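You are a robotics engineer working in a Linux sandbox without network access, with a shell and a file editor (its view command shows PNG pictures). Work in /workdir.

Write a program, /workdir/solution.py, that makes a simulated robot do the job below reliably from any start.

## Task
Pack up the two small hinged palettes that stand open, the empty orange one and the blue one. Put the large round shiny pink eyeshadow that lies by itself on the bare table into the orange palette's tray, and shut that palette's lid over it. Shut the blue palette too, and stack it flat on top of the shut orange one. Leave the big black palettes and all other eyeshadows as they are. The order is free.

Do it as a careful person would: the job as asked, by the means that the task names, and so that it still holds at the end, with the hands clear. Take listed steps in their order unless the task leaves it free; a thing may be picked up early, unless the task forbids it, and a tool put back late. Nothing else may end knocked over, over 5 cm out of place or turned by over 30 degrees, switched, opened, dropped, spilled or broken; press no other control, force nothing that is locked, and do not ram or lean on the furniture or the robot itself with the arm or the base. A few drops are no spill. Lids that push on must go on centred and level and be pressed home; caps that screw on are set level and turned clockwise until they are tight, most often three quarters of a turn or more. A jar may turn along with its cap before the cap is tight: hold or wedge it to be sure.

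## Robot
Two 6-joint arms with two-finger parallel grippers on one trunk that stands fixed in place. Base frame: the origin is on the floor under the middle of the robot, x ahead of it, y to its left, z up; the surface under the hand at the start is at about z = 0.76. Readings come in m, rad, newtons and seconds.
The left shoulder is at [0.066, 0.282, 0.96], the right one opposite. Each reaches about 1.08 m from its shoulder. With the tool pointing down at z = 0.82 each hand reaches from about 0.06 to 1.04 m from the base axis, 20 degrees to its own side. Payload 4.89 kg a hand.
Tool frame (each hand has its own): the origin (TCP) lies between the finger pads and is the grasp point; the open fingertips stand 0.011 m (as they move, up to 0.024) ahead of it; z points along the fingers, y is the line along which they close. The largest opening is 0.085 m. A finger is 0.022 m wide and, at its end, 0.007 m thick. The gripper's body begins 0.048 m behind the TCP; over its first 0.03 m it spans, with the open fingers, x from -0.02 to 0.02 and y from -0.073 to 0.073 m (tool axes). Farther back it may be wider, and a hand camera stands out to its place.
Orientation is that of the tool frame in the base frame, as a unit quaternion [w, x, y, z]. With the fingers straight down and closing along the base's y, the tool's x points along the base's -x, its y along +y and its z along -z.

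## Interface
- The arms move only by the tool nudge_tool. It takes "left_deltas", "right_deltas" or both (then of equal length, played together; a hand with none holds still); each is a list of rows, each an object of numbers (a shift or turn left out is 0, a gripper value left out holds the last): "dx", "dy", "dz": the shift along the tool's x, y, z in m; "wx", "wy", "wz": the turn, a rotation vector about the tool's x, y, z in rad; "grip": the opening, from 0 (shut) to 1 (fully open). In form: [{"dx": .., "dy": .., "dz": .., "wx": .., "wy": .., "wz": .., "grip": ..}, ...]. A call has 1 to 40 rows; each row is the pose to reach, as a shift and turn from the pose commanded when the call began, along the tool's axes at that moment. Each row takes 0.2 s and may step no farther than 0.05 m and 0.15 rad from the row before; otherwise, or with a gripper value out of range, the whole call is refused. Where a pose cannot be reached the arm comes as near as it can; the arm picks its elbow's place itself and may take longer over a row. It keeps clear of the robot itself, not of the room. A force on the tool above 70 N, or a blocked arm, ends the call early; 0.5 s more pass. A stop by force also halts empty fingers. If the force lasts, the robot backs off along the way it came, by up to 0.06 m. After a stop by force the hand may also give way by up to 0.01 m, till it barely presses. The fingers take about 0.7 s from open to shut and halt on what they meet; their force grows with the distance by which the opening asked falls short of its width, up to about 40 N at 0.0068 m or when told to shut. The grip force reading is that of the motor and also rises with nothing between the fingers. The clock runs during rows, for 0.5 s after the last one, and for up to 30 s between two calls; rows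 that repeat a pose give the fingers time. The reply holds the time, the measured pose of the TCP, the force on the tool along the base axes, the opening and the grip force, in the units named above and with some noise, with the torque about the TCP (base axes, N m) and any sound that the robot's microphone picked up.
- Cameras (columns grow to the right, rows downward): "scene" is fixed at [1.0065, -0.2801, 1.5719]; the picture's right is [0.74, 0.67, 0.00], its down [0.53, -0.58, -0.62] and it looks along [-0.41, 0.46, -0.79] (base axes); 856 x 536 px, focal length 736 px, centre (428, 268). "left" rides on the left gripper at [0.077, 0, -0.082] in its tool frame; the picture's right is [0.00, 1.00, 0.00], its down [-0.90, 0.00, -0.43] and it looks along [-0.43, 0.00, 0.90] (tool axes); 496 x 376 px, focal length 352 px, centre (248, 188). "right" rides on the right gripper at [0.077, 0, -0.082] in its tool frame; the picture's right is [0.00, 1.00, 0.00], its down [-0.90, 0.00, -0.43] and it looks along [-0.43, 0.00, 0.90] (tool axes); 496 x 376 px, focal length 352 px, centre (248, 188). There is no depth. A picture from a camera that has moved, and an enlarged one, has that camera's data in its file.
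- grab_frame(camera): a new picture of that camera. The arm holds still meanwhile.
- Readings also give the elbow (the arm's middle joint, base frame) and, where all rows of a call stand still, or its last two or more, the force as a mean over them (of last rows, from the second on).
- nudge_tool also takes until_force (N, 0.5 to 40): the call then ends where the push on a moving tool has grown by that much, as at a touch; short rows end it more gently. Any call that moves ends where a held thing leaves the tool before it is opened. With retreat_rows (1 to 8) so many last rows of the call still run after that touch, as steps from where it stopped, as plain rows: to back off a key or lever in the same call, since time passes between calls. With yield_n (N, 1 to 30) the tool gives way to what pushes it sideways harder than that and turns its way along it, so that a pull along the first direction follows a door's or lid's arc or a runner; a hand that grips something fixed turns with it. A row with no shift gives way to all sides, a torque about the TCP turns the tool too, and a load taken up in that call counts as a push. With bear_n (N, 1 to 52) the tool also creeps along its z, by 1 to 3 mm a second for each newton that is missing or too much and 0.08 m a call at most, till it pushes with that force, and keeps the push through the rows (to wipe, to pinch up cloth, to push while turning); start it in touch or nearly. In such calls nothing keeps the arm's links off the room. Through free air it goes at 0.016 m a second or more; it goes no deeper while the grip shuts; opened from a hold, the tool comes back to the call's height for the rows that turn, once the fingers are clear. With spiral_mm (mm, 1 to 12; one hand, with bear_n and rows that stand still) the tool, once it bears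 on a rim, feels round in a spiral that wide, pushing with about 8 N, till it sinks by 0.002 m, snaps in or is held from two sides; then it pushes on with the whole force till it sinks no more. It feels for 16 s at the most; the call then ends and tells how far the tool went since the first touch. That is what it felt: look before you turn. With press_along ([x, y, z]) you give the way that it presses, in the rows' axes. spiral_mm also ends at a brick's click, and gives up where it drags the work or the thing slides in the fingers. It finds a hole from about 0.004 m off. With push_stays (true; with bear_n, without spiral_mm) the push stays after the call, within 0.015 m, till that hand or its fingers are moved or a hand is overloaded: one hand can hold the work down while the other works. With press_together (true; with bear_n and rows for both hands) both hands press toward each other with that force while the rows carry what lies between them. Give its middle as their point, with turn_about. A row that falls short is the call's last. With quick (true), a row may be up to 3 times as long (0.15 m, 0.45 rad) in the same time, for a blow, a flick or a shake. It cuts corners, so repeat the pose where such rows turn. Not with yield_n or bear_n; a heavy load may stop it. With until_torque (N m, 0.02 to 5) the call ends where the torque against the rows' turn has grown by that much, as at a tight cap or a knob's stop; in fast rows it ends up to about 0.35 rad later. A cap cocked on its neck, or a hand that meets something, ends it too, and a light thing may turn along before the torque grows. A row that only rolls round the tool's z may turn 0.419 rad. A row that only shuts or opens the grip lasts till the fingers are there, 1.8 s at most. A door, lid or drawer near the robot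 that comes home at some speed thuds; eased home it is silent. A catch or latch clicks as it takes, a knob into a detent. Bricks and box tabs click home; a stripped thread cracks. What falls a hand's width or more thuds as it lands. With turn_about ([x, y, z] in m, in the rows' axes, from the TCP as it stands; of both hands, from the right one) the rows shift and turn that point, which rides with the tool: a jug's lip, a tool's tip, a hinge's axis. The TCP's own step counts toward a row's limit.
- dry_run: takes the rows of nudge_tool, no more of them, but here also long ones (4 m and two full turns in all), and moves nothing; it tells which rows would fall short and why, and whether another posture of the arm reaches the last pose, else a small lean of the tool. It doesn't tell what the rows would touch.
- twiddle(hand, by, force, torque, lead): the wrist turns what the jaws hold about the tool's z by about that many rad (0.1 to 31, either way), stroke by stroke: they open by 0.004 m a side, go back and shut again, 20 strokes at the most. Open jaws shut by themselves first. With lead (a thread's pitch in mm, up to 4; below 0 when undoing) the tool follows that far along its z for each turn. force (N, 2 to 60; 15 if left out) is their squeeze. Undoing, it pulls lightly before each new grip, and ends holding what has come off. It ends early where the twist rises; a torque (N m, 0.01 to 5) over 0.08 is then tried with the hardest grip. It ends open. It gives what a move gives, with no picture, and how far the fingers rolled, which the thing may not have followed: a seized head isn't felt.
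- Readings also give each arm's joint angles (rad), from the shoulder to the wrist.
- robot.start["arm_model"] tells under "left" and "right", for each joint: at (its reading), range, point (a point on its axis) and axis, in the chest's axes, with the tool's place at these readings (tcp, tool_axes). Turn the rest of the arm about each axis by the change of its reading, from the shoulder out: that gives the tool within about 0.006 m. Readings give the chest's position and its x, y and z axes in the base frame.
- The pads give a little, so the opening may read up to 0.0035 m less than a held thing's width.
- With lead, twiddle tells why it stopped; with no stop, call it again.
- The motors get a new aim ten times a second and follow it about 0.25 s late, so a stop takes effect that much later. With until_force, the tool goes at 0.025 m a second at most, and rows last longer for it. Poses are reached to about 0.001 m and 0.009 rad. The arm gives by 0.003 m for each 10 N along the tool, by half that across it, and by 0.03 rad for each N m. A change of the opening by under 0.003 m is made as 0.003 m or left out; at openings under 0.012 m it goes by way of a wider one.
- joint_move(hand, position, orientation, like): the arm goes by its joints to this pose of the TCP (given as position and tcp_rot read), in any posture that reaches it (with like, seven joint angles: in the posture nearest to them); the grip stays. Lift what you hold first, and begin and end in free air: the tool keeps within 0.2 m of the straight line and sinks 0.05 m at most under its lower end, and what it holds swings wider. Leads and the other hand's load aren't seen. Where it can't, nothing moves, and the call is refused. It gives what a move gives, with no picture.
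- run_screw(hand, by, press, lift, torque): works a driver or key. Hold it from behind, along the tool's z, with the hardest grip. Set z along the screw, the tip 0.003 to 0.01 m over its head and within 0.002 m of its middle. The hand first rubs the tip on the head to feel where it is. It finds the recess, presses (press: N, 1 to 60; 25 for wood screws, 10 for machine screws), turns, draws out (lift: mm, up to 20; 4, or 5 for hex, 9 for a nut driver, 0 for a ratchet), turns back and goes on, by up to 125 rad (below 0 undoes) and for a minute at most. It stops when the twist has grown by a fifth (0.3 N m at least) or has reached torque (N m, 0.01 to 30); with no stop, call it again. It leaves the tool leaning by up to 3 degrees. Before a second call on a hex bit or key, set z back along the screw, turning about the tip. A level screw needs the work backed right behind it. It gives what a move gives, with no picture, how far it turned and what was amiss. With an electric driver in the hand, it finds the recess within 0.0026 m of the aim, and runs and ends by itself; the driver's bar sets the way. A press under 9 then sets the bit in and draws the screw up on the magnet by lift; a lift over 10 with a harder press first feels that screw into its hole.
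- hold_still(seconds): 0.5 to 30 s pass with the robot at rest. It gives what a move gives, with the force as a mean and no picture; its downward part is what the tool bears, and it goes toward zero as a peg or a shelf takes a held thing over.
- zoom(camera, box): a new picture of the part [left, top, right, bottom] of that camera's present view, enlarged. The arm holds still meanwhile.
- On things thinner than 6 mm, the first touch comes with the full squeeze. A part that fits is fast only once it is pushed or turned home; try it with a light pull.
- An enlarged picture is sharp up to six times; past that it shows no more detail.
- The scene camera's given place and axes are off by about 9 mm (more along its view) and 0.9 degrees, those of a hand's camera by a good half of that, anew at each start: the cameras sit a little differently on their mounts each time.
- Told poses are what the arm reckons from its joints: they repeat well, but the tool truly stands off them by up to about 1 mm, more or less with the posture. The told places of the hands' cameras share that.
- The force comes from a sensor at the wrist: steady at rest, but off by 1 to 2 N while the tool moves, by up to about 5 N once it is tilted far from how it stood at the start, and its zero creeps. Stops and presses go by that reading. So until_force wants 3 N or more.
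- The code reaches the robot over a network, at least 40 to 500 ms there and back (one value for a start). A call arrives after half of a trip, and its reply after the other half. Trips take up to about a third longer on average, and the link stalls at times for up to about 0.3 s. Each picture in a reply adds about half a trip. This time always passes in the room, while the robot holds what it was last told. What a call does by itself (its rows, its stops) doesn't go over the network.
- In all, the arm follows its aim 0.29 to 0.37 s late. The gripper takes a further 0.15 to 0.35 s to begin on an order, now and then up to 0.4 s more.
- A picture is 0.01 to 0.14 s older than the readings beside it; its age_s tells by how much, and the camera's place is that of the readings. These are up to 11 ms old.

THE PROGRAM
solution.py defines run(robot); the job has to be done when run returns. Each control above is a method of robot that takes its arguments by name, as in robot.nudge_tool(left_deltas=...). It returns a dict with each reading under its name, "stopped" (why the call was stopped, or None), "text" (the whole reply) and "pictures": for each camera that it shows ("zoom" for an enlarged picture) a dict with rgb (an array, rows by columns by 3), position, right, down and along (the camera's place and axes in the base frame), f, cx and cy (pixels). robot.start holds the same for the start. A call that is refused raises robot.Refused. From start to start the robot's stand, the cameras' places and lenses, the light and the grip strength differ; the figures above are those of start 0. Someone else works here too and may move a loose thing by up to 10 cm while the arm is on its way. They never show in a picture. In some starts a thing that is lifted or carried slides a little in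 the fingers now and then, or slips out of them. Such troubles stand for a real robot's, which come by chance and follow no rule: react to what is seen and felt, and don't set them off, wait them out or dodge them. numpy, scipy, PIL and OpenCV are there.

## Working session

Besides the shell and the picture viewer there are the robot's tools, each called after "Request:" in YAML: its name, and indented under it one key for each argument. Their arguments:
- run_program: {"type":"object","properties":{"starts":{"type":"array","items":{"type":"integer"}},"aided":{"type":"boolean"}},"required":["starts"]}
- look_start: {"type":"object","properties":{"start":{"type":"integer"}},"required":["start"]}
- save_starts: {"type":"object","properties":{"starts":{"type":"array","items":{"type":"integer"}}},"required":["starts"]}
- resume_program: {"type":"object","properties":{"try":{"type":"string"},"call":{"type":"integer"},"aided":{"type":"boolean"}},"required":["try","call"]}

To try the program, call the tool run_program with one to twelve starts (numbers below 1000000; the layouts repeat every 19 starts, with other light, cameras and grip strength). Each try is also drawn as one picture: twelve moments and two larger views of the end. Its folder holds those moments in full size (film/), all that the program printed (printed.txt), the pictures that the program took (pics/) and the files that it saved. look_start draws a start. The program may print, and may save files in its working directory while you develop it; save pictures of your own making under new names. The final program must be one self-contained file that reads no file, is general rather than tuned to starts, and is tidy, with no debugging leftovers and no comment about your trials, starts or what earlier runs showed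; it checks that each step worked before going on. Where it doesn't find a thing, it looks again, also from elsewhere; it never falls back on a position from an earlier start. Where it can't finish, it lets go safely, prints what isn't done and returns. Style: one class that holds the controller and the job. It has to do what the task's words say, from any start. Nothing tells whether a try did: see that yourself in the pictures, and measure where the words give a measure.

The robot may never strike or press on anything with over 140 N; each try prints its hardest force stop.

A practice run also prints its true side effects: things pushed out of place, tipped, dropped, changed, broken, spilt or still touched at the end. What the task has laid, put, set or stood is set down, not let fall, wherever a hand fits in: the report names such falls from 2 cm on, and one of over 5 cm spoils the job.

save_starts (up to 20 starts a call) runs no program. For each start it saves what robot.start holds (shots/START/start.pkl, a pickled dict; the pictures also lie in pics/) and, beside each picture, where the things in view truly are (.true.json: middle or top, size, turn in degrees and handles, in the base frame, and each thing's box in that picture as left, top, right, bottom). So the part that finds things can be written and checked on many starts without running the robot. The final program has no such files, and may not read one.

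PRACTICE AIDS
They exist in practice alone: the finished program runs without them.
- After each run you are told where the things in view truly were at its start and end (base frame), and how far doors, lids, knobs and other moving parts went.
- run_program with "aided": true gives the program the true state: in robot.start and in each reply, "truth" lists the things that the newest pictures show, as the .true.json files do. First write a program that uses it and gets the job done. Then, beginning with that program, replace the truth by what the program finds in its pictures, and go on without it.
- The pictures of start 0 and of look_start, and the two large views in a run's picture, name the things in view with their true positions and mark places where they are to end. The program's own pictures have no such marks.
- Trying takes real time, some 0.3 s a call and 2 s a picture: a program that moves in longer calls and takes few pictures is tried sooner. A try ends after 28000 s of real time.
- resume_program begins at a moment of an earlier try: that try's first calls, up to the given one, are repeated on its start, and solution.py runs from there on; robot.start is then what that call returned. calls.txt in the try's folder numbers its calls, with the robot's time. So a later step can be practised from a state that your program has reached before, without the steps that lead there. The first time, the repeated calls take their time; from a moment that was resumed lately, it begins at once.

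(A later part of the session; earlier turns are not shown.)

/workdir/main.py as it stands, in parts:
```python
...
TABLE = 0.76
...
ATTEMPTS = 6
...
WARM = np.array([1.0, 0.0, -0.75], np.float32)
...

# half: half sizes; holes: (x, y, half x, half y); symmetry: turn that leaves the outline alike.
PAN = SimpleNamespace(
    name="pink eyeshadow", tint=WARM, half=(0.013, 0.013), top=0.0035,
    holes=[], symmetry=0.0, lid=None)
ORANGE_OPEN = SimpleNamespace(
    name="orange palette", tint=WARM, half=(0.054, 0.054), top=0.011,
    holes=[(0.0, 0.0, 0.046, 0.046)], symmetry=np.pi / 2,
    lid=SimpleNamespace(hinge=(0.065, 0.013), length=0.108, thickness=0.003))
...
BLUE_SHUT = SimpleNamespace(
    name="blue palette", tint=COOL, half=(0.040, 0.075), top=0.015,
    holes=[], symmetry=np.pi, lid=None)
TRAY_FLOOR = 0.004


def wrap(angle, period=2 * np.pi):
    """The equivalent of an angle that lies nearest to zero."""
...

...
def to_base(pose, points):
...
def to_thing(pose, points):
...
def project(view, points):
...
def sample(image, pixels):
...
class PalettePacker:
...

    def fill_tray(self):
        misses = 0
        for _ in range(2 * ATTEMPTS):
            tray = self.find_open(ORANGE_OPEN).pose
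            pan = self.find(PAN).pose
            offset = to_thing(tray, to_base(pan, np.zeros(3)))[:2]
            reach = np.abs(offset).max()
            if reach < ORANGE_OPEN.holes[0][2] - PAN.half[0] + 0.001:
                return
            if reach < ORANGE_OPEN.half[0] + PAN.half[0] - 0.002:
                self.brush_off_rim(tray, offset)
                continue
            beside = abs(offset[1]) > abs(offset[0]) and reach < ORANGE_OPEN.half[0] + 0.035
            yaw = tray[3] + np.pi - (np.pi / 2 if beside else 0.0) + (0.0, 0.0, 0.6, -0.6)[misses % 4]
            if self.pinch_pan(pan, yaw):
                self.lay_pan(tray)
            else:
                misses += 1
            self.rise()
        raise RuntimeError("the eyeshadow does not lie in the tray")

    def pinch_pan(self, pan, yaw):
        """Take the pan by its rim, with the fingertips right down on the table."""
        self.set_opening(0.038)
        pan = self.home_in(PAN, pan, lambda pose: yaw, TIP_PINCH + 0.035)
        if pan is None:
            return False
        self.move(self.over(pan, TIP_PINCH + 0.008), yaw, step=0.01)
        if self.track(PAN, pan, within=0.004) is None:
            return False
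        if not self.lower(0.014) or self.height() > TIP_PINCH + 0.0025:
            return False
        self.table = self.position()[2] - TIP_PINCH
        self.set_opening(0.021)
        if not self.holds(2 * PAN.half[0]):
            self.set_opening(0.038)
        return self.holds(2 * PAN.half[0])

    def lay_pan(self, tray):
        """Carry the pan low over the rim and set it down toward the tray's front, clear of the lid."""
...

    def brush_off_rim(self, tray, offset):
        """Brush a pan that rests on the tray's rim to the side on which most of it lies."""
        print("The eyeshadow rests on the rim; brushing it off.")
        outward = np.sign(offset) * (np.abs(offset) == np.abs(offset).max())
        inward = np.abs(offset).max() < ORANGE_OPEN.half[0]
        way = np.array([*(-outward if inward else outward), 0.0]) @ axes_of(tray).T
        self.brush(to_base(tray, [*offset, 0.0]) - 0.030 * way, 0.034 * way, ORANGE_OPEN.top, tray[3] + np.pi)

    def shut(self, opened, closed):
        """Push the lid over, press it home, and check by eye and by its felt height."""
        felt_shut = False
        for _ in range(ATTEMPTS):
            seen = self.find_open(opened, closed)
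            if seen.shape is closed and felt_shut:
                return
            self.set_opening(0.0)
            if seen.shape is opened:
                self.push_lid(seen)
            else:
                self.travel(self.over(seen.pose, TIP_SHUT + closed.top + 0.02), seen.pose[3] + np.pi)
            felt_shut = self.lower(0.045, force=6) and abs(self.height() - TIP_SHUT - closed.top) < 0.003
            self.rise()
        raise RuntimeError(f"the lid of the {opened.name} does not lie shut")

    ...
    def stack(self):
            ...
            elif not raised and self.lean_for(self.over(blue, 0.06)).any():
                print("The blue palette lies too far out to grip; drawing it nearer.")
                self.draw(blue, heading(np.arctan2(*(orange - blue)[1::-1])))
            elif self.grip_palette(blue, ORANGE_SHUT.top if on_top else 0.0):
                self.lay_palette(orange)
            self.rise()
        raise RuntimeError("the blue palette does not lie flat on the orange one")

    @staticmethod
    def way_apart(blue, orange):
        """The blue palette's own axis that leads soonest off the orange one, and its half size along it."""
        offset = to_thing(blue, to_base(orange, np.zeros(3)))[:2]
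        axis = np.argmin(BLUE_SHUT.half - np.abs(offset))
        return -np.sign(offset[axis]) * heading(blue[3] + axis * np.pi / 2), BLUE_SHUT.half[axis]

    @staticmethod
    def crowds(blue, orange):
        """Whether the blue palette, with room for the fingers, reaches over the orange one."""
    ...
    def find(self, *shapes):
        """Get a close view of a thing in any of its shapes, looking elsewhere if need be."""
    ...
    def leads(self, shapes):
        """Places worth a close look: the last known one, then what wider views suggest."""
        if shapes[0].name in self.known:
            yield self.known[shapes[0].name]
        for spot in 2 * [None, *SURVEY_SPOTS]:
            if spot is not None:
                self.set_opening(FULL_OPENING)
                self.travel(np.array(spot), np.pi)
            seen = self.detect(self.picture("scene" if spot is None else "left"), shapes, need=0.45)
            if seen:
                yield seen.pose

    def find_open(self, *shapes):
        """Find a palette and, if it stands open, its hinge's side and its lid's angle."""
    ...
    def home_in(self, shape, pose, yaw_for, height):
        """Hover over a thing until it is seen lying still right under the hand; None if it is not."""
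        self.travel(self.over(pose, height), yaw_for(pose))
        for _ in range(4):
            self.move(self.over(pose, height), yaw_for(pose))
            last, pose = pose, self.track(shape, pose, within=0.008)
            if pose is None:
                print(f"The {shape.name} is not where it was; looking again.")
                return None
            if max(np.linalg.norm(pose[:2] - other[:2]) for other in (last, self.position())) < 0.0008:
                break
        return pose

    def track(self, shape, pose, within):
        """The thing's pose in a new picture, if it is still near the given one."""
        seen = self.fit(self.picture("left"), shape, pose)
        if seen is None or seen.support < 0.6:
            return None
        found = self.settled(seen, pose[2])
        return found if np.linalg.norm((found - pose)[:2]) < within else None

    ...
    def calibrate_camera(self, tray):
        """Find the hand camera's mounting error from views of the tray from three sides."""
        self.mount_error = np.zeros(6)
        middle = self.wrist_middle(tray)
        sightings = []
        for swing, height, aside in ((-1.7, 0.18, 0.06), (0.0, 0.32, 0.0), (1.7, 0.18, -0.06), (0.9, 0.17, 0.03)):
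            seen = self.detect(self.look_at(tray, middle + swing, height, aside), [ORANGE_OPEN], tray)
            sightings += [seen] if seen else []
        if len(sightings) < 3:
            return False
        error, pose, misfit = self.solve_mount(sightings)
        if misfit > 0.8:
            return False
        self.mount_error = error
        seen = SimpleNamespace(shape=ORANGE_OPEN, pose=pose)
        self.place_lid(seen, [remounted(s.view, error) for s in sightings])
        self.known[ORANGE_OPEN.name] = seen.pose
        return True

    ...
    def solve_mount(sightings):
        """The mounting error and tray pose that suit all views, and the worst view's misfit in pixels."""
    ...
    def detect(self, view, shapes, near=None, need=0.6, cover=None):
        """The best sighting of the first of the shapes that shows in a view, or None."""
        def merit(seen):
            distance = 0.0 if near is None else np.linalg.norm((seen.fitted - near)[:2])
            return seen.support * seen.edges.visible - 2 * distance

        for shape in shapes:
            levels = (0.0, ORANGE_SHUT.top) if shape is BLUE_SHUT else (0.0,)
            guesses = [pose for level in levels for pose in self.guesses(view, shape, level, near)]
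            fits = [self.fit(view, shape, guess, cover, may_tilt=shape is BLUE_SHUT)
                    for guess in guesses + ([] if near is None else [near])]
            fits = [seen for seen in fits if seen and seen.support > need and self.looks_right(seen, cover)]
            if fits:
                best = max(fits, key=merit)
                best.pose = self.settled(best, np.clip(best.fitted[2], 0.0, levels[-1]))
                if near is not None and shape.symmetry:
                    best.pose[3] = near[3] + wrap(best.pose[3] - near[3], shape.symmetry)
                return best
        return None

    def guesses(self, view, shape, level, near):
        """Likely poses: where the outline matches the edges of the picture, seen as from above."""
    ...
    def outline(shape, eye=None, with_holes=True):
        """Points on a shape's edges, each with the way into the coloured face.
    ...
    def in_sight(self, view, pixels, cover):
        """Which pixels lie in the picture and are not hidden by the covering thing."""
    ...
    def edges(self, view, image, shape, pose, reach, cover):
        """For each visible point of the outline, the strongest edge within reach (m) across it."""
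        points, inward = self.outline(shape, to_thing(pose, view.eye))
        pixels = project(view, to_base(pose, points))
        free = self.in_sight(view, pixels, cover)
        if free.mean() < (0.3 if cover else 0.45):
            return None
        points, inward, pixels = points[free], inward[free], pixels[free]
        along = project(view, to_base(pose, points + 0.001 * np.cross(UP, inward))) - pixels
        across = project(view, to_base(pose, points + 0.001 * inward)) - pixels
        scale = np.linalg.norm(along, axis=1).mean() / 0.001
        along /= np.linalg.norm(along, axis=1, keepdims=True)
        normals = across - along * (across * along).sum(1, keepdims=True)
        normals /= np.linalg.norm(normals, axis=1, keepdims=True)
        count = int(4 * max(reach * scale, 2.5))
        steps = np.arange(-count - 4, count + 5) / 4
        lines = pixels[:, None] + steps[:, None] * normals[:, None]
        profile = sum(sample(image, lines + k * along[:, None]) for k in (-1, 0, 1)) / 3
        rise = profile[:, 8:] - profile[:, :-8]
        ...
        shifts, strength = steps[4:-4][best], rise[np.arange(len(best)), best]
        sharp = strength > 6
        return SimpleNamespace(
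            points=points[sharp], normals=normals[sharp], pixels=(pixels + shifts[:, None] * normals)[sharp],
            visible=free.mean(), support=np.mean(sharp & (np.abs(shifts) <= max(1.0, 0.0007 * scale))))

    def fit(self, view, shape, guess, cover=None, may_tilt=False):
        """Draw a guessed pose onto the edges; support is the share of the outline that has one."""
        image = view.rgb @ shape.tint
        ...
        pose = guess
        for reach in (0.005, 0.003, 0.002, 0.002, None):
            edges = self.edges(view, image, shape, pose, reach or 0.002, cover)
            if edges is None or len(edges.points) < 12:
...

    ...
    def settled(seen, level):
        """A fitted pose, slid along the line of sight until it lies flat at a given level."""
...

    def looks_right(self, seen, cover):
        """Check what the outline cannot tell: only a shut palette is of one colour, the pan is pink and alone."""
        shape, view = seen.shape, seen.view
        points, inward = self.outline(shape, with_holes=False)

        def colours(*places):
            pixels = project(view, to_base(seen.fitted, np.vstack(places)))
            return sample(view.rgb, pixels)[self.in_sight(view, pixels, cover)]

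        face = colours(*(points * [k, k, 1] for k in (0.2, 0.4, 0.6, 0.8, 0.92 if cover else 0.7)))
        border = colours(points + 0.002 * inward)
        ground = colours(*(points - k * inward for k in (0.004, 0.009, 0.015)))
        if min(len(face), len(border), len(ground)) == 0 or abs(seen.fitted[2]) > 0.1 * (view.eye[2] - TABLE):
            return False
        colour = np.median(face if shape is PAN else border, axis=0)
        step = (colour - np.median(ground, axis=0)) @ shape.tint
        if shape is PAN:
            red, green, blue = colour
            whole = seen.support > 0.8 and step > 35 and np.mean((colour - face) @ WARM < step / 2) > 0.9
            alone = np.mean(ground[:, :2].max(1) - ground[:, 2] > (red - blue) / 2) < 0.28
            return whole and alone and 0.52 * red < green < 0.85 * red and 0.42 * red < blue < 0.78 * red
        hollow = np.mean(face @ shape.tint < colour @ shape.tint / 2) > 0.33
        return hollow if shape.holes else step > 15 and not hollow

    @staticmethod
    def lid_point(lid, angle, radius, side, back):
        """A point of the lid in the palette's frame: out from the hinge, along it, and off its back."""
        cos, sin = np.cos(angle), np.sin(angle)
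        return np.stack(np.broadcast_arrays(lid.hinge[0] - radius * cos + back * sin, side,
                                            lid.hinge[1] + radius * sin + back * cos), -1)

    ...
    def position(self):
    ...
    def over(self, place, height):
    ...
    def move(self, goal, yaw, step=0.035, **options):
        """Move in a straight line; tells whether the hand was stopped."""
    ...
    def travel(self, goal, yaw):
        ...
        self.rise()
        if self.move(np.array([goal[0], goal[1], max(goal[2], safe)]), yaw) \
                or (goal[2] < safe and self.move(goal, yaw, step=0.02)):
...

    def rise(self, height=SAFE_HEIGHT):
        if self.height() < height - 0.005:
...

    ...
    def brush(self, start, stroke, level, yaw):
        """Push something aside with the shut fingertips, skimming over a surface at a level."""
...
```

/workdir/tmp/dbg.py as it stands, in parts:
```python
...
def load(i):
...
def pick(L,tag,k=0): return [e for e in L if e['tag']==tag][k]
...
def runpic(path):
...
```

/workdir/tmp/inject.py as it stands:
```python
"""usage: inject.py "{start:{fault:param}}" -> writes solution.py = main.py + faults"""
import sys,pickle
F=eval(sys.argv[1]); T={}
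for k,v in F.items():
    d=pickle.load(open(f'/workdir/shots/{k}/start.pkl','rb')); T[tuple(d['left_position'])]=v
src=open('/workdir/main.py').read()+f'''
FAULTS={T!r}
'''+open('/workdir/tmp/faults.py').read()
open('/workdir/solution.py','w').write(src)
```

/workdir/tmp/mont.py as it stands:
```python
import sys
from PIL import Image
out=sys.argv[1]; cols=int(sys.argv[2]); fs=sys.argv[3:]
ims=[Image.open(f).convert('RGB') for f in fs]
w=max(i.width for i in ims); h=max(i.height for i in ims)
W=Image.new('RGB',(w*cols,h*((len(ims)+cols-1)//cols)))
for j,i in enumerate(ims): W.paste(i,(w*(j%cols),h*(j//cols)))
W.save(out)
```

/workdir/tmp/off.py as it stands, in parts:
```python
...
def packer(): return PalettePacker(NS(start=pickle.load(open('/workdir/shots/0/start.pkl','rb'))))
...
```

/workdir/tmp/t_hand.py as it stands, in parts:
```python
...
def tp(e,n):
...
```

```bash
cd /workdir/runs && ls 012_start1/pics/*_left.png | sed -n 10,24p | xargs -n1 basename | tr '\n' ' '; echo; ls 012_start2/pics/*_left.png | sed -n 10,16p | xargs -n1 basename | tr '\n' ' '; echo;  ls 011_start2/pics/*_left.png | sed -n 10,16p | xargs -n1 basename | tr '\n' ' '; echo; ls 011_start1/pics/*_left.png | sed -n 10,22p | xargs -n1 basename | tr '\n' ' '
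```

```text
029_left.png 042_left.png 044_left.png 047_left.png 050_left.png 053_left.png 055_left.png 058_left.png 061_left.png 064_left.png 066_left.png 072_left.png 074_left.png 076_left.png 079_left.png 
028_left.png 031_left.png 044_left.png 046_left.png 049_left.png 052_left.png 055_left.png 
029_left.png 031_left.png 044_left.png 046_left.png 058_left.png 061_left.png 067_left.png 
031_left.png 034_left.png 036_left.png 042_left.png 045_left.png 058_left.png 060_left.png 072_left.png 074_left.png 
```

```bash
cd /workdir/runs && python3 - <<'EOF'
from PIL import Image
fs=['012_start1/pics/044_left.png','012_start1/pics/047_left.png','012_start2/pics/046_left.png','012_start2/pics/049_left.png','011_start2/pics/046_left.png','011_start1/pics/060_left.png']
W=Image.new('RGB',(1500,800))
for j,f in enumerate(fs): W.paste(Image.open(f).crop((130,60,380,260)).resize((500,400),Image.LANCZOS),(500*(j%3),400*(j//3)))
V=Image.new('RGB',(1500,1176)); V.paste(W,(0,0))
for j,f in enumerate(['066','072','074']): V.paste(Image.open(f'012_start1/pics/{f}_left.png'),(500*j,800))
V.save('../tmp/m.png')
EOF
```

```text
(no output)
```

View /workdir/tmp/m.png

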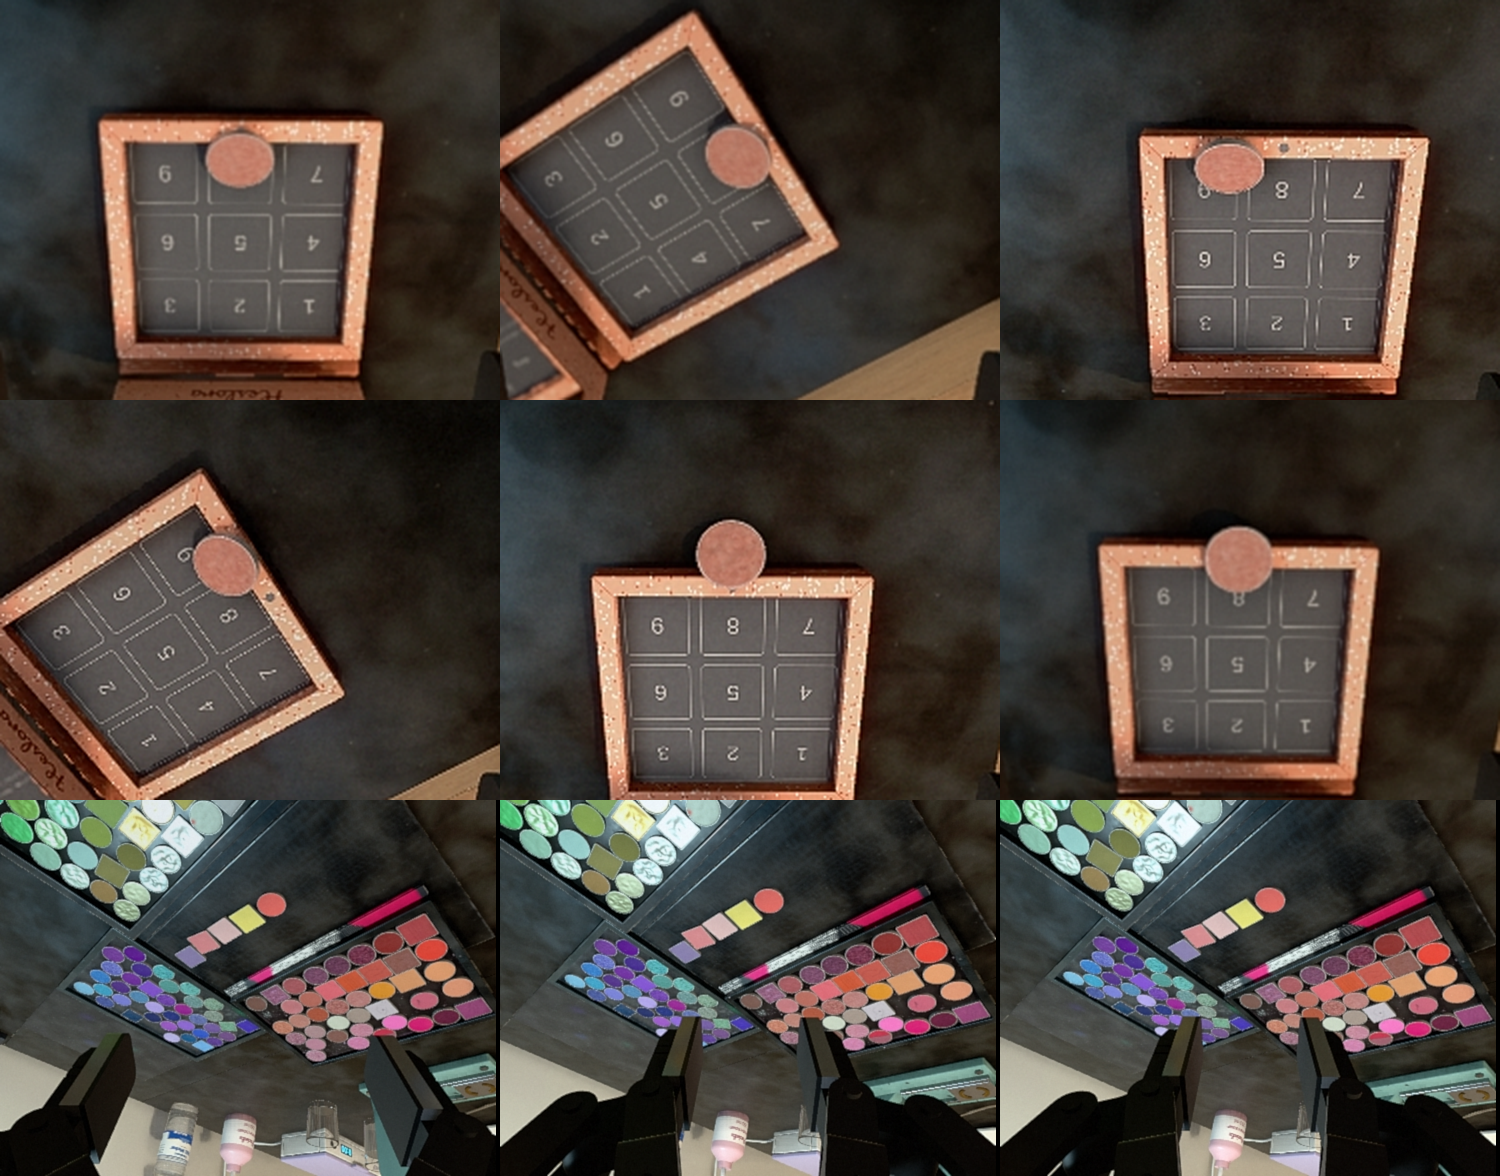

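```bash
cd /workdir && python3 - <<'EOF'
s=open('main.py').read()
s=s.replace("may_tilt=shape is BLUE_SHUT)","may_tilt=shape in (PAN, BLUE_SHUT))")
a=s.index("    def looks_right(self"); b=s.index("    @staticmethod\n    def lid_point")
s=s[:a]+'''    def looks_right(self, seen, cover):
        """Check what the outline cannot tell: only a shut palette is of one colour, the pan is pink and alone."""
        shape, view = seen.shape, seen.view
        if abs(seen.fitted[2]) > 0.1 * (view.eye[2] - TABLE) or np.linalg.norm(seen.fitted[4:]) > 0.7:
            return False

        def colours(points):
            pixels = project(view, to_base(seen.fitted, points))
            return sample(view.rgb, pixels)[self.in_sight(view, pixels, cover)]

        points, inward = self.outline(shape, with_holes=False)
        around = np.vstack([points - k * inward for k in (0.004, 0.009, 0.015)])
        face = colours(np.vstack([points * [k, k, 1] for k in (0.2, 0.4, 0.6, 0.8, 0.92 if cover else 0.7)]))
        border, ground = colours(points + 0.002 * inward), colours(around)
        if min(len(face), len(border), len(ground)) == 0:
            return False
        colour = np.median(face if shape is PAN else border, axis=0)
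        step = (colour - np.median(ground, axis=0)) @ shape.tint
        if shape is not PAN:
            hollow = np.mean(face @ shape.tint < colour @ shape.tint / 2) > 0.33
            return hollow if shape.holes else step > 15 and not hollow
        red, green, blue = colour
        pink = 0.55 * red < green < 0.85 * red and 0.42 * red < blue < 0.78 * red
        whole = seen.support > 0.8 and step > 35 and np.mean((colour - face) @ WARM < step / 2) > 0.9
        at_tray = ORANGE_OPEN.name in self.known and \\
            np.abs(to_thing(self.known[ORANGE_OPEN.name], to_base(seen.fitted, np.zeros(3)))).max() < 0.09
        neighbours = np.mean(ground[:, :2].max(1) - ground[:, 2] > (red - blue) / 2)
        return pink and whole and neighbours < (0.45 if at_tray else 0.08)

'''+s[b:]
open('main.py','w').write(s)
EOF
cd tmp && cat > d7.py <<'EOF'
from dbg import *
O={1:(0.6647,0),2:(0.70,-0.035)}
for f,l in [('012_start1/pics/042',1),('012_start1/pics/044',1),('012_start1/pics/047',1),('012_start2/pics/044',2),('012_start2/pics/046',2),('012_start2/pics/049',2),('011_start2/pics/046',2),('011_start2/pics/061',2),('011_start1/pics/060',1),('011_start1/pics/074',1),('012_start1/pics/066',1),('012_start1/pics/064',1),('012_start1/pics/061',1)]:
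    e=runpic(f'/workdir/runs/{f}_left.png'); v=e['v']; p=packer(); tray=np.array([*O[l],0,np.pi/4,0,0]); p.known[ORANGE_OPEN.name]=tray
    near=np.array([*to_base(tray,[-0.04,0,0])[:2],0,0,0,0]) if int(f[-3:])<61 or f[:3]=='011' else None
    out=[]
    for g in p.guesses(v,PAN,0,near):
        s=p.fit(v,PAN,g,may_tilt=True)
        if s and s.support>0.7 and (p.looks_right(s,None) or near is not None): out.append(f"{to_thing(tray,to_base(p.settled(s,0),np.zeros(3)))[:2]*1000} s{s.support:.2f} z{s.fitted[2]*1000:.0f} t{np.degrees(np.linalg.norm(s.fitted[4:])):.0f} {p.looks_right(s,None)}")
    print(f,' | '.join(out))
EOF
python3 d7.py
```

```text
012_start1/pics/042 [203.23 -17.48] s0.72 z56 t2 False | [  46.72 -178.53] s0.95 z-1 t4 False
012_start1/pics/044 [158.76  -0.03] s0.72 z1 t16 False | [  20.04 -176.  ] s0.90 z-1 t2 False | [  45.54 -178.84] s0.95 z-1 t5 False
012_start1/pics/047 [-43.3   -0.18] s0.72 z17 t9 False | [95.27 47.25] s0.78 z23 t43 False
012_start2/pics/044 [-42.86 -21.09] s0.78 z6 t22 False | [212.26 -21.18] s0.75 z61 t2 False
012_start2/pics/046 [173.22 -23.78] s0.82 z-1 t9 False | [-43.78 -22.07] s0.80 z8 t8 False | [  25.93 -186.43] s0.90 z-1 t1 False
012_start2/pics/049 [-41.11 -17.59] s0.80 z49 t35 False
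011_start2/pics/046 [-60.13  -2.3 ] s0.78 z32 t31 False | [  25.94 -186.29] s0.95 z-1 t1 False | [183.13  10.66] s0.72 z83 t22 False
011_start2/pics/061 [-69.3   -2.69] s1.00 z-1 t2 True | [  25.86 -186.23] s0.93 z-1 t2 False | [182.95   8.21] s0.80 z19 t13 False
011_start1/pics/060 [-50.46   2.26] s0.90 z1 t1 True | [  19.38 -175.97] s0.90 z-1 t1 False | [  44.92 -178.91] s1.00 z-1 t4 False
011_start1/pics/074 [155.54  -0.9 ] s1.00 z-1 t3 False | [-35.3    0.91] s0.82 z-1 t0 True | [  19.9  -176.15] s0.88 z-1 t2 False | [  45.42 -179.04] s0.97 z-1 t4 False
012_start1/pics/066 
012_start1/pics/064 
012_start1/pics/061 
```

```bash
cd /workdir && python3 - <<'EOF'
s=open('main.py').read()
s=s.replace("may_tilt=shape in (PAN, BLUE_SHUT))","may_tilt=shape is BLUE_SHUT)")
s=s.replace("(0.45 if at_tray else 0.08)","(0.3 if at_tray else 0.08)")
s=s.replace(" or np.linalg.norm(seen.fitted[4:]) > 0.7:",":")
s=s.replace("TRAY_FLOOR = 0.004\n","")
s=s.replace("# half: half sizes;","TRAY_HALF, TRAY_FLOOR = 0.046, 0.004\n\n# half: half sizes;")
s=s.replace("holes=[(0.0, 0.0, 0.046, 0.046)]","holes=[(0.0, 0.0, TRAY_HALF, TRAY_HALF)]")
a=s.index("    def fill_tray(self"); b=s.index("    def pinch_pan(")
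s=s[:a]+'''    def fill_tray(self):
        misses, brushed = 0, False
        for _ in range(2 * ATTEMPTS):
            seen = self.find_open(ORANGE_OPEN)
            tray, patch = seen.pose, self.pan_patch(seen)
            reach = np.abs(patch).max(1)
            share_inside = np.sum(reach < TRAY_HALF) * 1e-6 / (np.pi * PAN.half[0] ** 2)
            at_wall = np.any((reach > TRAY_HALF - 0.005) & (reach < ORANGE_OPEN.half[0] + 0.005))
            brushed = at_wall and (not brushed or 0.1 < share_inside < 0.7)
            if brushed:
                self.brush_off_rim(tray, patch)
            elif share_inside >= 0.7:
                return
            else:
                pan = self.find(PAN).pose
                x, y, _ = np.abs(to_thing(tray, to_base(pan, np.zeros(3))))
                along_wall = np.pi / 2 if x < y < ORANGE_OPEN.half[0] + 0.035 else np.pi
                if self.pinch_pan(pan, tray[3] + along_wall + (0.0, 0.0, 0.6, -0.6)[misses % 4]):
                    self.lay_pan(tray)
                else:
                    misses += 1
            self.rise()
        raise RuntimeError("the eyeshadow does not lie in the tray")

'''+s[b:]
a=s.index("    def brush_off_rim("); b=s.index("    def shut(self")
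s=s[:a]+'''    def brush_off_rim(self, tray, patch):
        """Brush a pan that may rest on the tray's rim to the side on which most of it lies."""
        print("The eyeshadow may rest on the rim; brushing it off.")
        rim = (TRAY_HALF + ORANGE_OPEN.half[0]) / 2
        crossing, way = np.append(patch.mean(0), 0.0), np.zeros(3)
        axis = np.abs(crossing).argmax()
        way[axis] = np.sign(crossing[axis]) * (1 if abs(crossing[axis]) > rim else -1)
        crossing[axis] = np.sign(crossing[axis]) * rim
        start, end = to_base(tray, [crossing - 0.032 * way, crossing + 0.002 * way])
        self.brush(start, end - start, ORANGE_OPEN.top, tray[3] + np.pi)

'''+s[b:]
s=s.replace('''    @staticmethod
    def lid_point(''','''    @staticmethod
    def pan_patch(tray):
        """The square millimetres, in the tray's frame, where the pan shows inside it or by its walls."""
        shape, view = tray.shape, tray.view
        x, y = np.meshgrid(np.arange(-0.075, 0.040, 0.001), np.arange(-0.075, 0.075, 0.001))
        tops, eye = np.stack([x, y, np.full_like(x, shape.top)], -1), to_thing(tray.pose, view.eye)
        feet = eye + (tops - eye) * eye[2] / (eye[2] - shape.top)
        reach = np.abs([tops, feet])[..., :2].max(-1)
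        wall = (reach.min(0) < shape.half[0] + 0.002) & (reach.max(0) > TRAY_HALF - 0.002)
        warmth = sample(view.rgb @ WARM, project(view, to_base(tray.pose, tops)))
        warm = warmth > 0.55 * np.median(warmth[reach[0] < TRAY_HALF]) + 0.45 * np.median(warmth[wall])
        return tops[cv2.morphologyEx(np.uint8(warm & ~wall), cv2.MORPH_OPEN, np.ones((5, 5))) > 0, :2]

    @staticmethod
    def lid_point(''')
s=s.replace('''        if shapes[0].name in self.known:
            yield self.known[shapes[0].name]
''','''        last = self.known.get(shapes[0].name)
        if last is not None:
            yield last
''')
s=s.replace('''else "left"), shapes, need=0.45)''','''else "left"), shapes, last, need=0.45)''')
a=s.index("        for _ in range(4):\n            self.move(self.over(pose, height)"); b=s.index("    def track(")
s=s[:a]+'''        for tolerance in (0.0008, 0.0008, 0.0012, 0.002):
            self.move(self.over(pose, height), yaw_for(pose))
            last, pose = pose, self.track(shape, pose, within=0.008)
            if pose is None:
                break
            if max(np.linalg.norm(pose[:2] - other[:2]) for other in (last, self.position())) < tolerance:
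                return pose
        print(f"The {shape.name} is not where it was; looking again.")
        return None

'''+s[b:]
a=s.index("        if self.move(np.array([goal[0], goal[1], max(goal[2], safe)]), yaw)"); b=s.index("    def rise(")
s=s[:a]+'''        failed = self.move(np.array([goal[0], goal[1], max(goal[2], safe)]), yaw)
        if goal[2] < safe and not failed:
            failed = np.linalg.norm((goal - self.position())[:2]) > 0.01 or self.move(goal, yaw, step=0.02)
        if failed:
            raise RuntimeError(f"the hand did not get to its place: {self.reading['stopped'] or 'out of reach'}")

'''+s[b:]
open('main.py','w').write(s)
EOF
cd tmp && cat > d8.py <<'EOF'
from dbg import *
O={1:(0.6647,0),2:(0.70,-0.035),0:(0.7354,0)}
def rep(p,v,tray):
    s=p.detect(v,[ORANGE_OPEN],tray)
    if not s: return 'no tray'
    s.pose=s.fitted.copy(); s.pose[3]=tray[3]+wrap(s.pose[3]-tray[3],np.pi/2)
    patch=p.pan_patch(s); reach=np.abs(patch).max(1)
    return f"sup {s.support:.2f} n {len(patch)} in {np.sum(reach<TRAY_HALF)/531:.2f} wall {np.any((reach>0.041)&(reach<0.059))} {patch.mean(0)*1000 if len(patch) else ''}"
for f,l in [('012_start1/pics/042',1),('012_start1/pics/044',1),('012_start1/pics/047',1),('012_start2/pics/044',2),('012_start2/pics/049',2),('011_start2/pics/044',2),('011_start2/pics/058',2),('011_start1/pics/058',1),('011_start1/pics/072',1),('010_start22/pics/042',0),('010_start22/pics/017',0)]:
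    print(f,rep(packer(),runpic(f'/workdir/runs/{f}_left.png')['v'],np.array([*O[l],0,np.pi/4,0,0])))
for i in range(1,13):
    p,L=load(i); print(i,' | '.join(rep(p,e['v'],tp(e,OR))[9:32] for e in (pick(L,'orange',0),pick(L,'orange',1),pick(L,'filled',0),pick(L,'filled',1))))
EOF
python3 d8.py
```

```text
012_start1/pics/042 sup 0.95 n 377 in 0.71 wall True [-36.86  -0.35]
012_start1/pics/044 sup 0.90 n 374 in 0.70 wall True [-37.02  -0.47]
012_start1/pics/047 sup 0.97 n 386 in 0.73 wall True [-36.77   0.12]
012_start2/pics/044 sup 0.96 n 277 in 0.52 wall True [-38.9  -20.36]
012_start2/pics/049 sup 0.97 n 274 in 0.52 wall True [-38.81 -20.38]
011_start2/pics/044 sup 0.97 n 347 in 0.00 wall True [-64.89  -0.5 ]
011_start2/pics/058 sup 0.98 n 388 in 0.00 wall True [-67.05  -0.66]
011_start1/pics/058 sup 0.94 n 166 in 0.25 wall True [-44.98   0.05]
011_start1/pics/072 sup 1.00 n 502 in 0.95 wall True [-32.93  -0.97]
010_start22/pics/042 sup 0.67 n 566 in 1.07 wall False [-20.18   0.33]
010_start22/pics/017 sup 0.72 n 0 in 0.00 wall False 
1 n 0 in 0.00 wall False  | n 0 in 0.00 wall False  | n 509 in 0.96 wall Fals | n 515 in 0.97 wall Fals
2 n 0 in 0.00 wall False  | n 0 in 0.00 wall False  | n 508 in 0.96 wall Fals | n 512 in 0.96 wall Fals
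3 n 0 in 0.00 wall False  | n 0 in 0.00 wall False  | n 546 in 1.03 wall Fals | n 541 in 1.02 wall Fals
4 n 0 in 0.00 wall False  | n 0 in 0.00 wall False  | n 509 in 0.96 wall Fals | n 512 in 0.96 wall Fals
5 n 0 in 0.00 wall False  | n 0 in 0.00 wall False  | n 530 in 1.00 wall Fals | n 523 in 0.98 wall Fals
6 n 0 in 0.00 wall False  | n 0 in 0.00 wall False  | n 529 in 1.00 wall Fals | n 518 in 0.98 wall Fals
7 n 0 in 0.00 wall False  | n 0 in 0.00 wall False  | n 511 in 0.96 wall Fals | n 510 in 0.96 wall Fals
8 n 0 in 0.00 wall False  | n 0 in 0.00 wall False  | n 513 in 0.97 wall Fals | n 512 in 0.96 wall Fals
9 n 0 in 0.00 wall False  | n 0 in 0.00 wall False  | n 532 in 1.00 wall Fals | n 537 in 1.01 wall Fals
10 n 0 in 0.00 wall False  | n 0 in 0.00 wall False  | n 531 in 1.00 wall Fals | n 524 in 0.99 wall Fals
11 n 0 in 0.00 wall False  | n 0 in 0.00 wall False  | n 515 in 0.97 wall Fals | n 524 in 0.99 wall Fals
12 n 0 in 0.00 wall False  | n 0 in 0.00 wall False  | n 505 in 0.95 wall Fals | n 527 in 0.99 wall Fals
```

```bash
cd /workdir && sed -i 's/0.1 < share_inside < 0.7)/0.1 < share_inside < 0.85)/; s/share_inside >= 0.7:/share_inside >= 0.85:/' main.py && cd tmp && cat > d9.py <<'EOF'
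from dbg import *
p=packer(); tray=np.array([0.7354,0,0,np.pi/4,0,0]); S=[]
for k,f in enumerate(['004','007','009','012','014','017','042']):
    e=runpic(f'/workdir/runs/010_start22/pics/{f}_left.png'); s=p.detect(e['v'],[ORANGE_OPEN],tray,need=0.3)
    r=((project(e['v'],to_base(s.fitted,s.edges.points))-s.edges.pixels)*s.edges.normals).sum(1)
    print(f,round(s.support,2),s.fitted[2]*1000,len(r),np.percentile(np.abs(r),[50,75,90]))
    if 1<=k<=4: S.append(s)
    if f in('009','042'):
        im=cv2.resize(np.ascontiguousarray(e['pic']['rgb'][...,::-1]),None,fx=3,fy=3,interpolation=cv2.INTER_CUBIC)
        for (x,y),(a,b) in zip((project(e['v'],to_base(s.fitted,s.edges.points))+0.5)*3,(s.edges.pixels+0.5)*3): cv2.circle(im,(int(x),int(y)),1,(0,255,0),-1); cv2.circle(im,(int(a),int(b)),1,(255,0,0),-1)
        cv2.imwrite(f'a{f}.png',im[200:800,450:1050])
print(p.solve_mount(S))
EOF
python3 d9.py; python3 mont.py m.png 2 a009.png a042.png
```

```text
004 0.92 3.7382818748013693 239 [0.25 0.5  1.  ]
007 0.86 3.7860955962509455 234 [0.5  0.75 1.5 ]
009 0.88 3.8661509795424234 237 [0.5 0.5 1.5]
012 0.89 2.786282368686428 236 [0.5  0.75 1.  ]
014 0.72 3.020771996465622 237 [0.75 1.25 1.75]
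017 0.72 3.2749362845039176 238 [0.5  1.25 1.5 ]
042 0.67 2.8256416490448033 236 [0.75 1.25 1.5 ]
(array([-0.  , -0.  ,  0.  , -0.01, -0.  , -0.  ]), array([ 0.74, -0.  ,  0.  ,  0.78,  0.  ,  0.  ]), np.float64(0.5111887890018134))
```

View /workdir/tmp/m.png

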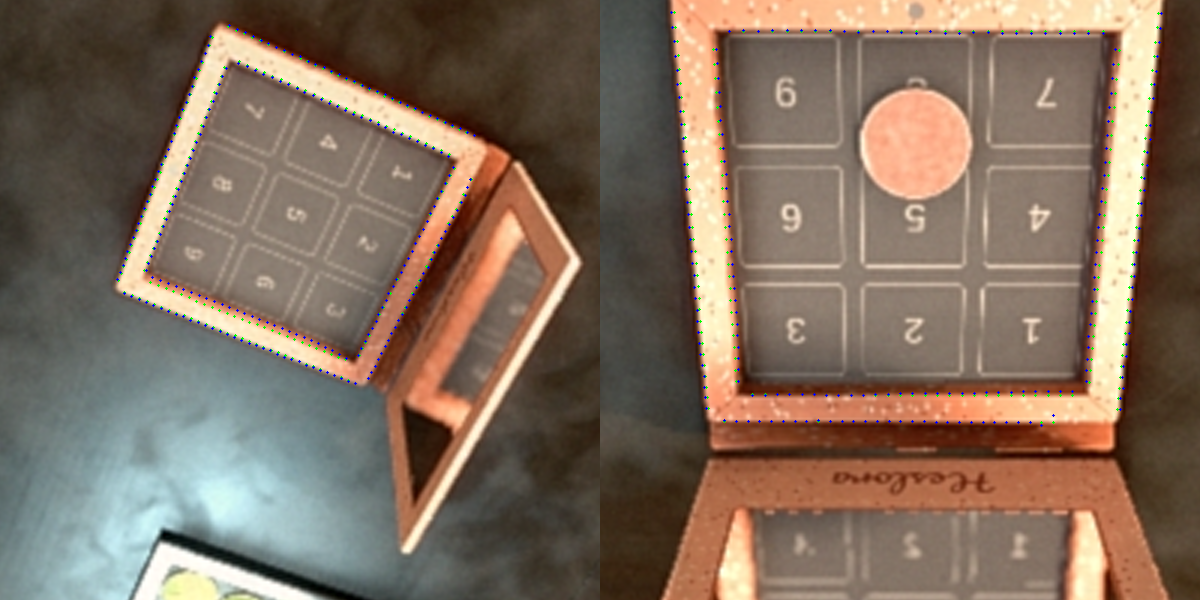

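```bash
cd /workdir && python3 - <<'EOF'
s=open('main.py').read()
s=s.replace('''        sharp = strength > 6
''','''        sharp, slack = strength > 6, max(1.0, 0.0007 * scale) * (1.0 if shape is PAN else 1.75)
''')
s=s.replace("np.abs(shifts) <= max(1.0, 0.0007 * scale))))","np.abs(shifts) <= slack)))")
s=s.replace("if misfit > 0.8:","if misfit > 1.6:")
s=s.replace("shape, pose, reach or 0.002, cover)","shape, pose, reach or 0.003, cover)")
open('main.py','w').write(s)
EOF
cd tmp && python3 t_hand.py; grep -nE "blue shut|NONE|t1[0-9]\.|filled.*\| shut|shutor open|oce open|,3[0-9]\.[0-9]\)" hand.txt | cut -c1-130 | head -20; python3 t_fp.py | grep -v '^$' | head; cd ..; python3 tmp/inject.py "{1:{'pan':(-0.040,0),'drops':[(0.062,0,0,0),(0.085,0,0,0),(0.045,0.01,0.1,0)]},2:{'pan':(-0.044,-0.02),'aside':0.004,'drops':[(0.07,0.04,0.3,0),(0.054,0,0,0),(0.102,0,0,1)]}}"
```

```text
18: stack shut s0.97 e(3.1,0.6) y-0.7 z13.8 t6.2 | NONE
36: stack shut s0.96 e(3.0,0.3) y0.6 z14.0 t7.0 | NONE
54: stack shut s0.97 e(3.0,1.2) y0.0 z13.6 t6.4 | NONE
130: bluenear NONE
193: pannear NONE
```

Request:
run_program:
  starts: [1,2]
  aided: true

```text
start 1: the program ran to its end; ended at 437 s after 214 calls; force stops 0; side effects: none; picture: runs/013_start1/film.png
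truly, at the start (base frame, m): round salmon metallic eyeshadow middle [0.573, -0.134, 0.762], turned -135.0 degrees; nine-pan palette top [0.665, 0.0, 0.764], turned -45.0 degrees; nine-pan palette lid middle [0.709, 0.045, 0.827], turned to 88.0 degrees (shut 0.0, open 180.0); ocean palette lid middle [0.862, 0.197, 0.809], turned to 100.1 degrees (shut 0.0, open 150.0); ocean palette middle [0.827, 0.163, 0.765], turned -135.0 degrees; nine-pan palette middle [0.665, 0.0, 0.765], turned -135.0 degrees; release button of the pan lifter middle [0.647, -0.293, 0.88], slid to -0.0 (shut 0.0, open 0.01); magnetic pan lifter middle [0.647, -0.293, 0.822], turned -135.0 degrees; lifter stand middle [0.647, -0.293, 0.782], turned -135.0 degrees; button of the alcohol mister middle [0.771, -0.467, 0.883], slid to -0.0 (shut 0.0, open 0.006); swatch tile middle [0.605, -0.364, 0.763], turned -135.0 degrees; alcohol mister middle [0.771, -0.467, 0.817], turned -135.0 degrees; shader brush middle [0.547, -0.408, 0.784], turned -45.0 degrees; round khaki glitter eyeshadow middle [0.832, -0.13, 0.766], turned -135.0 degrees; round olive shimmer eyeshadow middle [0.814, -0.111, 0.766], turned -135.0 degrees; round olive metallic eyeshadow middle [0.851, -0.149, 0.766], turned -135.0 degrees
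truly, at the end (base frame, m): nine-pan palette top [0.665, 0.0, 0.764], turned -45.0 degrees; nine-pan palette lid middle [0.665, 0.0, 0.773], turned to -0.0 degrees (shut 0.0, open 180.0); ocean palette lid middle [0.666, 0.001, 0.787], turned to -0.0 degrees (shut 0.0, open 150.0); ocean palette middle [0.666, 0.001, 0.779], turned -135.0 degrees; nine-pan palette middle [0.665, 0.0, 0.765], turned -135.0 degrees; nine-pan palette spine middle [0.704, 0.039, 0.768], turned to 90.0 degrees (shut 0.0, open 90.0); round olive shimmer eyeshadow middle [0.814, -0.111, 0.766], turned -135.0 degrees; round olive satin eyeshadow middle [0.835, -0.094, 0.766], turned -135.0 degrees; square fern green matte eyeshadow middle [0.851, -0.073, 0.766], turned -135.0 degrees; round khaki glitter eyeshadow middle [0.832, -0.13, 0.766], turned -135.0 degrees; release button of the pan lifter middle [0.647, -0.293, 0.88], slid to -0.0 (shut 0.0, open 0.01); round jade satin eyeshadow middle [0.877, -0.061, 0.766], turned -135.0 degrees; square moss matte eyeshadow middle [0.856, -0.115, 0.766], turned -126.0 degrees; round leaf green satin eyeshadow middle [0.87, -0.092, 0.766], turned -135.0 degrees; round mustard satin eyeshadow middle [0.887, -0.036, 0.766], turned -135.0 degrees; round olive metallic eyeshadow middle [0.851, -0.149, 0.766], turned -135.0 degrees
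truly, parts that move: nine-pan palette lid turns from 0 (shut) to 180 (open) degrees: 88 at the start, -0 to 88 on the way, -0 at the end; ocean palette lid turns from 0 (shut) to 150 (open) degrees: 100.1 at the start, -0 to 100.1 on the way, -0 at the end; release button of the pan lifter slides from 0 (shut) to 10 (open) mm: -0 at the start, -0 to -0 on the way, -0 at the end; button of the alcohol mister slides from 0 (shut) to 6 (open) mm: -0 at the start, -0 to -0 on the way, -0 at the end; glass of the table mirror turns from 0 (shut) to 60 (open) degrees: -0 at the start, -0 to -0 on the way, -0 at the end; nine-pan palette spine turns from 0 (shut) to 90 (open) degrees: 46 at the start, 46 to 90 on the way, 90 at the end
faults {'pan': (-0.04, 0), 'drops': [(0.062, 0, 0, 0), (0.085, 0, 0, 0), (0.045, 0.01, 0.1, 0)]}
The eyeshadow may rest on the rim; brushing it off.
DROP 0.062 0 0
  t 154 saw [0.067 0.    0.01 ] sup 1.00 true ocean [0.064 0.    0.017] yaw -136.0 tilt 17
The blue palette leans on the orange one; pushing it off.
  t 182 saw [ 0.097 -0.     0.002] sup 0.95 true ocean [ 0.097 -0.001  0.005] yaw -135.0 tilt 0
The blue palette lies against the orange one; drawing it clear.
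  t 212 saw [ 0.143 -0.002  0.002] sup 0.93 true ocean [ 0.143 -0.003  0.005] yaw -137.0 tilt 0
  t 246 saw [ 0.001 -0.001  0.014] sup 1.00 true ocean [ 0.001 -0.001  0.019] yaw -135.0 tilt 0
DROP 0.085 0 0
  t 277 saw [0.088 0.    0.007] sup 1.00 true ocean [ 0.086 -0.001  0.013] yaw -135.0 tilt 12
The blue palette leans on the orange one; pushing it off.
  t 305 saw [0.098 0.    0.003] sup 0.97 true ocean [ 0.098 -0.001  0.005] yaw -135.0 tilt 0
The blue palette lies against the orange one; drawing it clear.
  t 334 saw [ 0.141 -0.002  0.002] sup 0.92 true ocean [ 0.141 -0.002  0.005] yaw -135.0 tilt 0
  t 368 saw [0.001 0.    0.014] sup 1.00 true ocean [ 0.001 -0.     0.019] yaw -135.0 tilt 0
DROP 0.045 0.01 0.1
  t 399 saw [0.045 0.01  0.014] sup 0.96 true ocean [0.045 0.01  0.019] yaw -129.0 tilt 0
  t 430 saw [0.001 0.    0.014] sup 0.99 true ocean [ 0.001 -0.     0.019] yaw -135.0 tilt 0
Done: both palettes are shut and stacked, with the eyeshadow inside.

start 2: the program ran to its end; ended at 493 s after 241 calls; force stops 0; side effects: none; picture: runs/013_start2/film.png
truly, at the start (base frame, m): round salmon metallic eyeshadow middle [0.608, -0.17, 0.762], turned -135.0 degrees; nine-pan palette top [0.7, -0.035, 0.764], turned -45.0 degrees; nine-pan palette lid middle [0.745, 0.01, 0.827], turned to 88.0 degrees (shut 0.0, open 180.0); ocean palette lid middle [0.897, 0.162, 0.809], turned to 100.1 degrees (shut 0.0, open 150.0); ocean palette middle [0.863, 0.127, 0.765], turned -135.0 degrees; nine-pan palette middle [0.7, -0.035, 0.765], turned -135.0 degrees; release button of the pan lifter middle [0.682, -0.329, 0.88], slid to -0.0 (shut 0.0, open 0.01); magnetic pan lifter middle [0.682, -0.329, 0.822], turned -135.0 degrees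; lifter stand middle [0.682, -0.329, 0.782], turned -135.0 degrees; shader brush middle [0.582, -0.443, 0.784], turned -45.0 degrees; swatch tile middle [0.64, -0.399, 0.763], turned -135.0 degrees; blending brush middle [0.564, -0.462, 0.784], turned -45.0 degrees; brush rest middle [0.573, -0.452, 0.773], turned -135.0 degrees; face cloth middle [0.425, -0.321, 0.763], its own corners [[0.428, -0.173, 0.763], [0.279, -0.313, 0.763], [0.42, -0.462, 0.763], [0.568, -0.322, 0.764]], 100% lying open; alcohol mister middle [0.806, -0.502, 0.817], turned -135.0 degrees; round olive shimmer eyeshadow middle [0.85, -0.146, 0.766], turned -135.0 degrees
truly, at the end (base frame, m): nine-pan palette top [0.7, -0.035, 0.764], turned -45.0 degrees; nine-pan palette lid middle [0.7, -0.035, 0.773], turned to -0.0 degrees (shut 0.0, open 180.0); ocean palette lid middle [0.701, -0.034, 0.787], turned to -0.0 degrees (shut 0.0, open 150.0); ocean palette middle [0.701, -0.034, 0.779], turned -135.0 degrees; nine-pan palette middle [0.7, -0.035, 0.765], turned -135.0 degrees; nine-pan palette spine middle [0.739, 0.004, 0.768], turned to 90.0 degrees (shut 0.0, open 90.0); round olive shimmer eyeshadow middle [0.85, -0.146, 0.766], turned -135.0 degrees; round olive satin eyeshadow middle [0.87, -0.13, 0.766], turned -135.0 degrees; square fern green matte eyeshadow middle [0.886, -0.108, 0.766], turned -135.0 degrees; round jade satin eyeshadow middle [0.912, -0.096, 0.766], turned -135.0 degrees; round leaf green satin eyeshadow middle [0.906, -0.127, 0.766], turned -135.0 degrees; round mustard satin eyeshadow middle [0.923, -0.072, 0.766], turned -135.0 degrees; round chartreuse shimmer eyeshadow middle [0.942, -0.053, 0.766], turned -135.0 degrees; round jade satin eyeshadow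 middle [0.931, -0.115, 0.766], turned -135.0 degrees; magnetic pan lifter middle [0.682, -0.329, 0.822], turned -135.0 degrees; round dusty butter satin eyeshadow middle [0.964, -0.068, 0.766], turned -135.0 degrees
truly, parts that move: nine-pan palette lid turns from 0 (shut) to 180 (open) degrees: 88 at the start, -0 to 88 on the way, -0 at the end; ocean palette lid turns from 0 (shut) to 150 (open) degrees: 100.1 at the start, -0 to 100.1 on the way, -0 at the end; release button of the pan lifter slides from 0 (shut) to 10 (open) mm: -0 at the start, -0 to -0 on the way, -0 at the end; nine-pan palette spine turns from 0 (shut) to 90 (open) degrees: 46 at the start, 46 to 90 on the way, 90 at the end; crocodile grain palette lid turns from 0 (shut) to 180 (open) degrees: 180 at the start, 180 to 180 on the way, 180 at the end
faults {'pan': (-0.044, -0.02), 'aside': 0.004, 'drops': [(0.07, 0.04, 0.3, 0), (0.054, 0, 0, 0), (0.102, 0, 0, 1)]}
The eyeshadow may rest on the rim; brushing it off.
A finger met the blue palette's lid; shifting toward that finger.
A finger met the blue palette's lid; shifting toward that finger.
DROP 0.07 0.04 0.3
  t 168 saw [0.074 0.042 0.011] sup 1.00 true ocean [0.072 0.04  0.016] yaw -118.0 tilt 16
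The blue palette leans on the orange one; pushing it off.
  t 196 saw [0.1   0.049 0.001] sup 1.00 true ocean [0.101 0.049 0.005] yaw -117.0 tilt 0
The blue palette lies against the orange one; drawing it clear.
  t 226 saw [0.145 0.063 0.001] sup 0.94 true ocean [0.146 0.062 0.005] yaw -119.0 tilt 0
  t 260 saw [0.001 0.001 0.014] sup 0.99 true ocean [ 0.001 -0.001  0.019] yaw -135.0 tilt 0
DROP 0.054 0 0
  t 290 saw [0.056 0.001 0.014] sup 0.96 true ocean [ 0.055 -0.     0.019] yaw -135.0 tilt 6
The blue palette leans on the orange one; pushing it off.
  t 321 saw [0.098 0.001 0.002] sup 0.96 true ocean [0.098 0.001 0.005] yaw -134.0 tilt 0
The blue palette lies against the orange one; drawing it clear.
  t 351 saw [ 0.138 -0.     0.001] sup 0.95 true ocean [ 0.139 -0.001  0.005] yaw -136.0 tilt 0
  t 387 saw [0.001 0.001 0.014] sup 1.00 true ocean [ 0.001 -0.     0.019] yaw -135.0 tilt 0
DROP 0.102 0 0
  t 421 saw [0.102 0.    0.001] sup 0.96 true ocean [ 0.103 -0.001  0.005] yaw -135.0 tilt 0
The blue palette lies against the orange one; drawing it clear.
  t 450 saw [ 0.146 -0.002  0.001] sup 0.96 true ocean [ 0.146 -0.002  0.005] yaw -136.0 tilt 0
  t 486 saw [0.001 0.001 0.014] sup 1.00 true ocean [ 0.001 -0.     0.019] yaw -135.0 tilt 0
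Done: both palettes are shut and stacked, with the eyeshadow inside.
```

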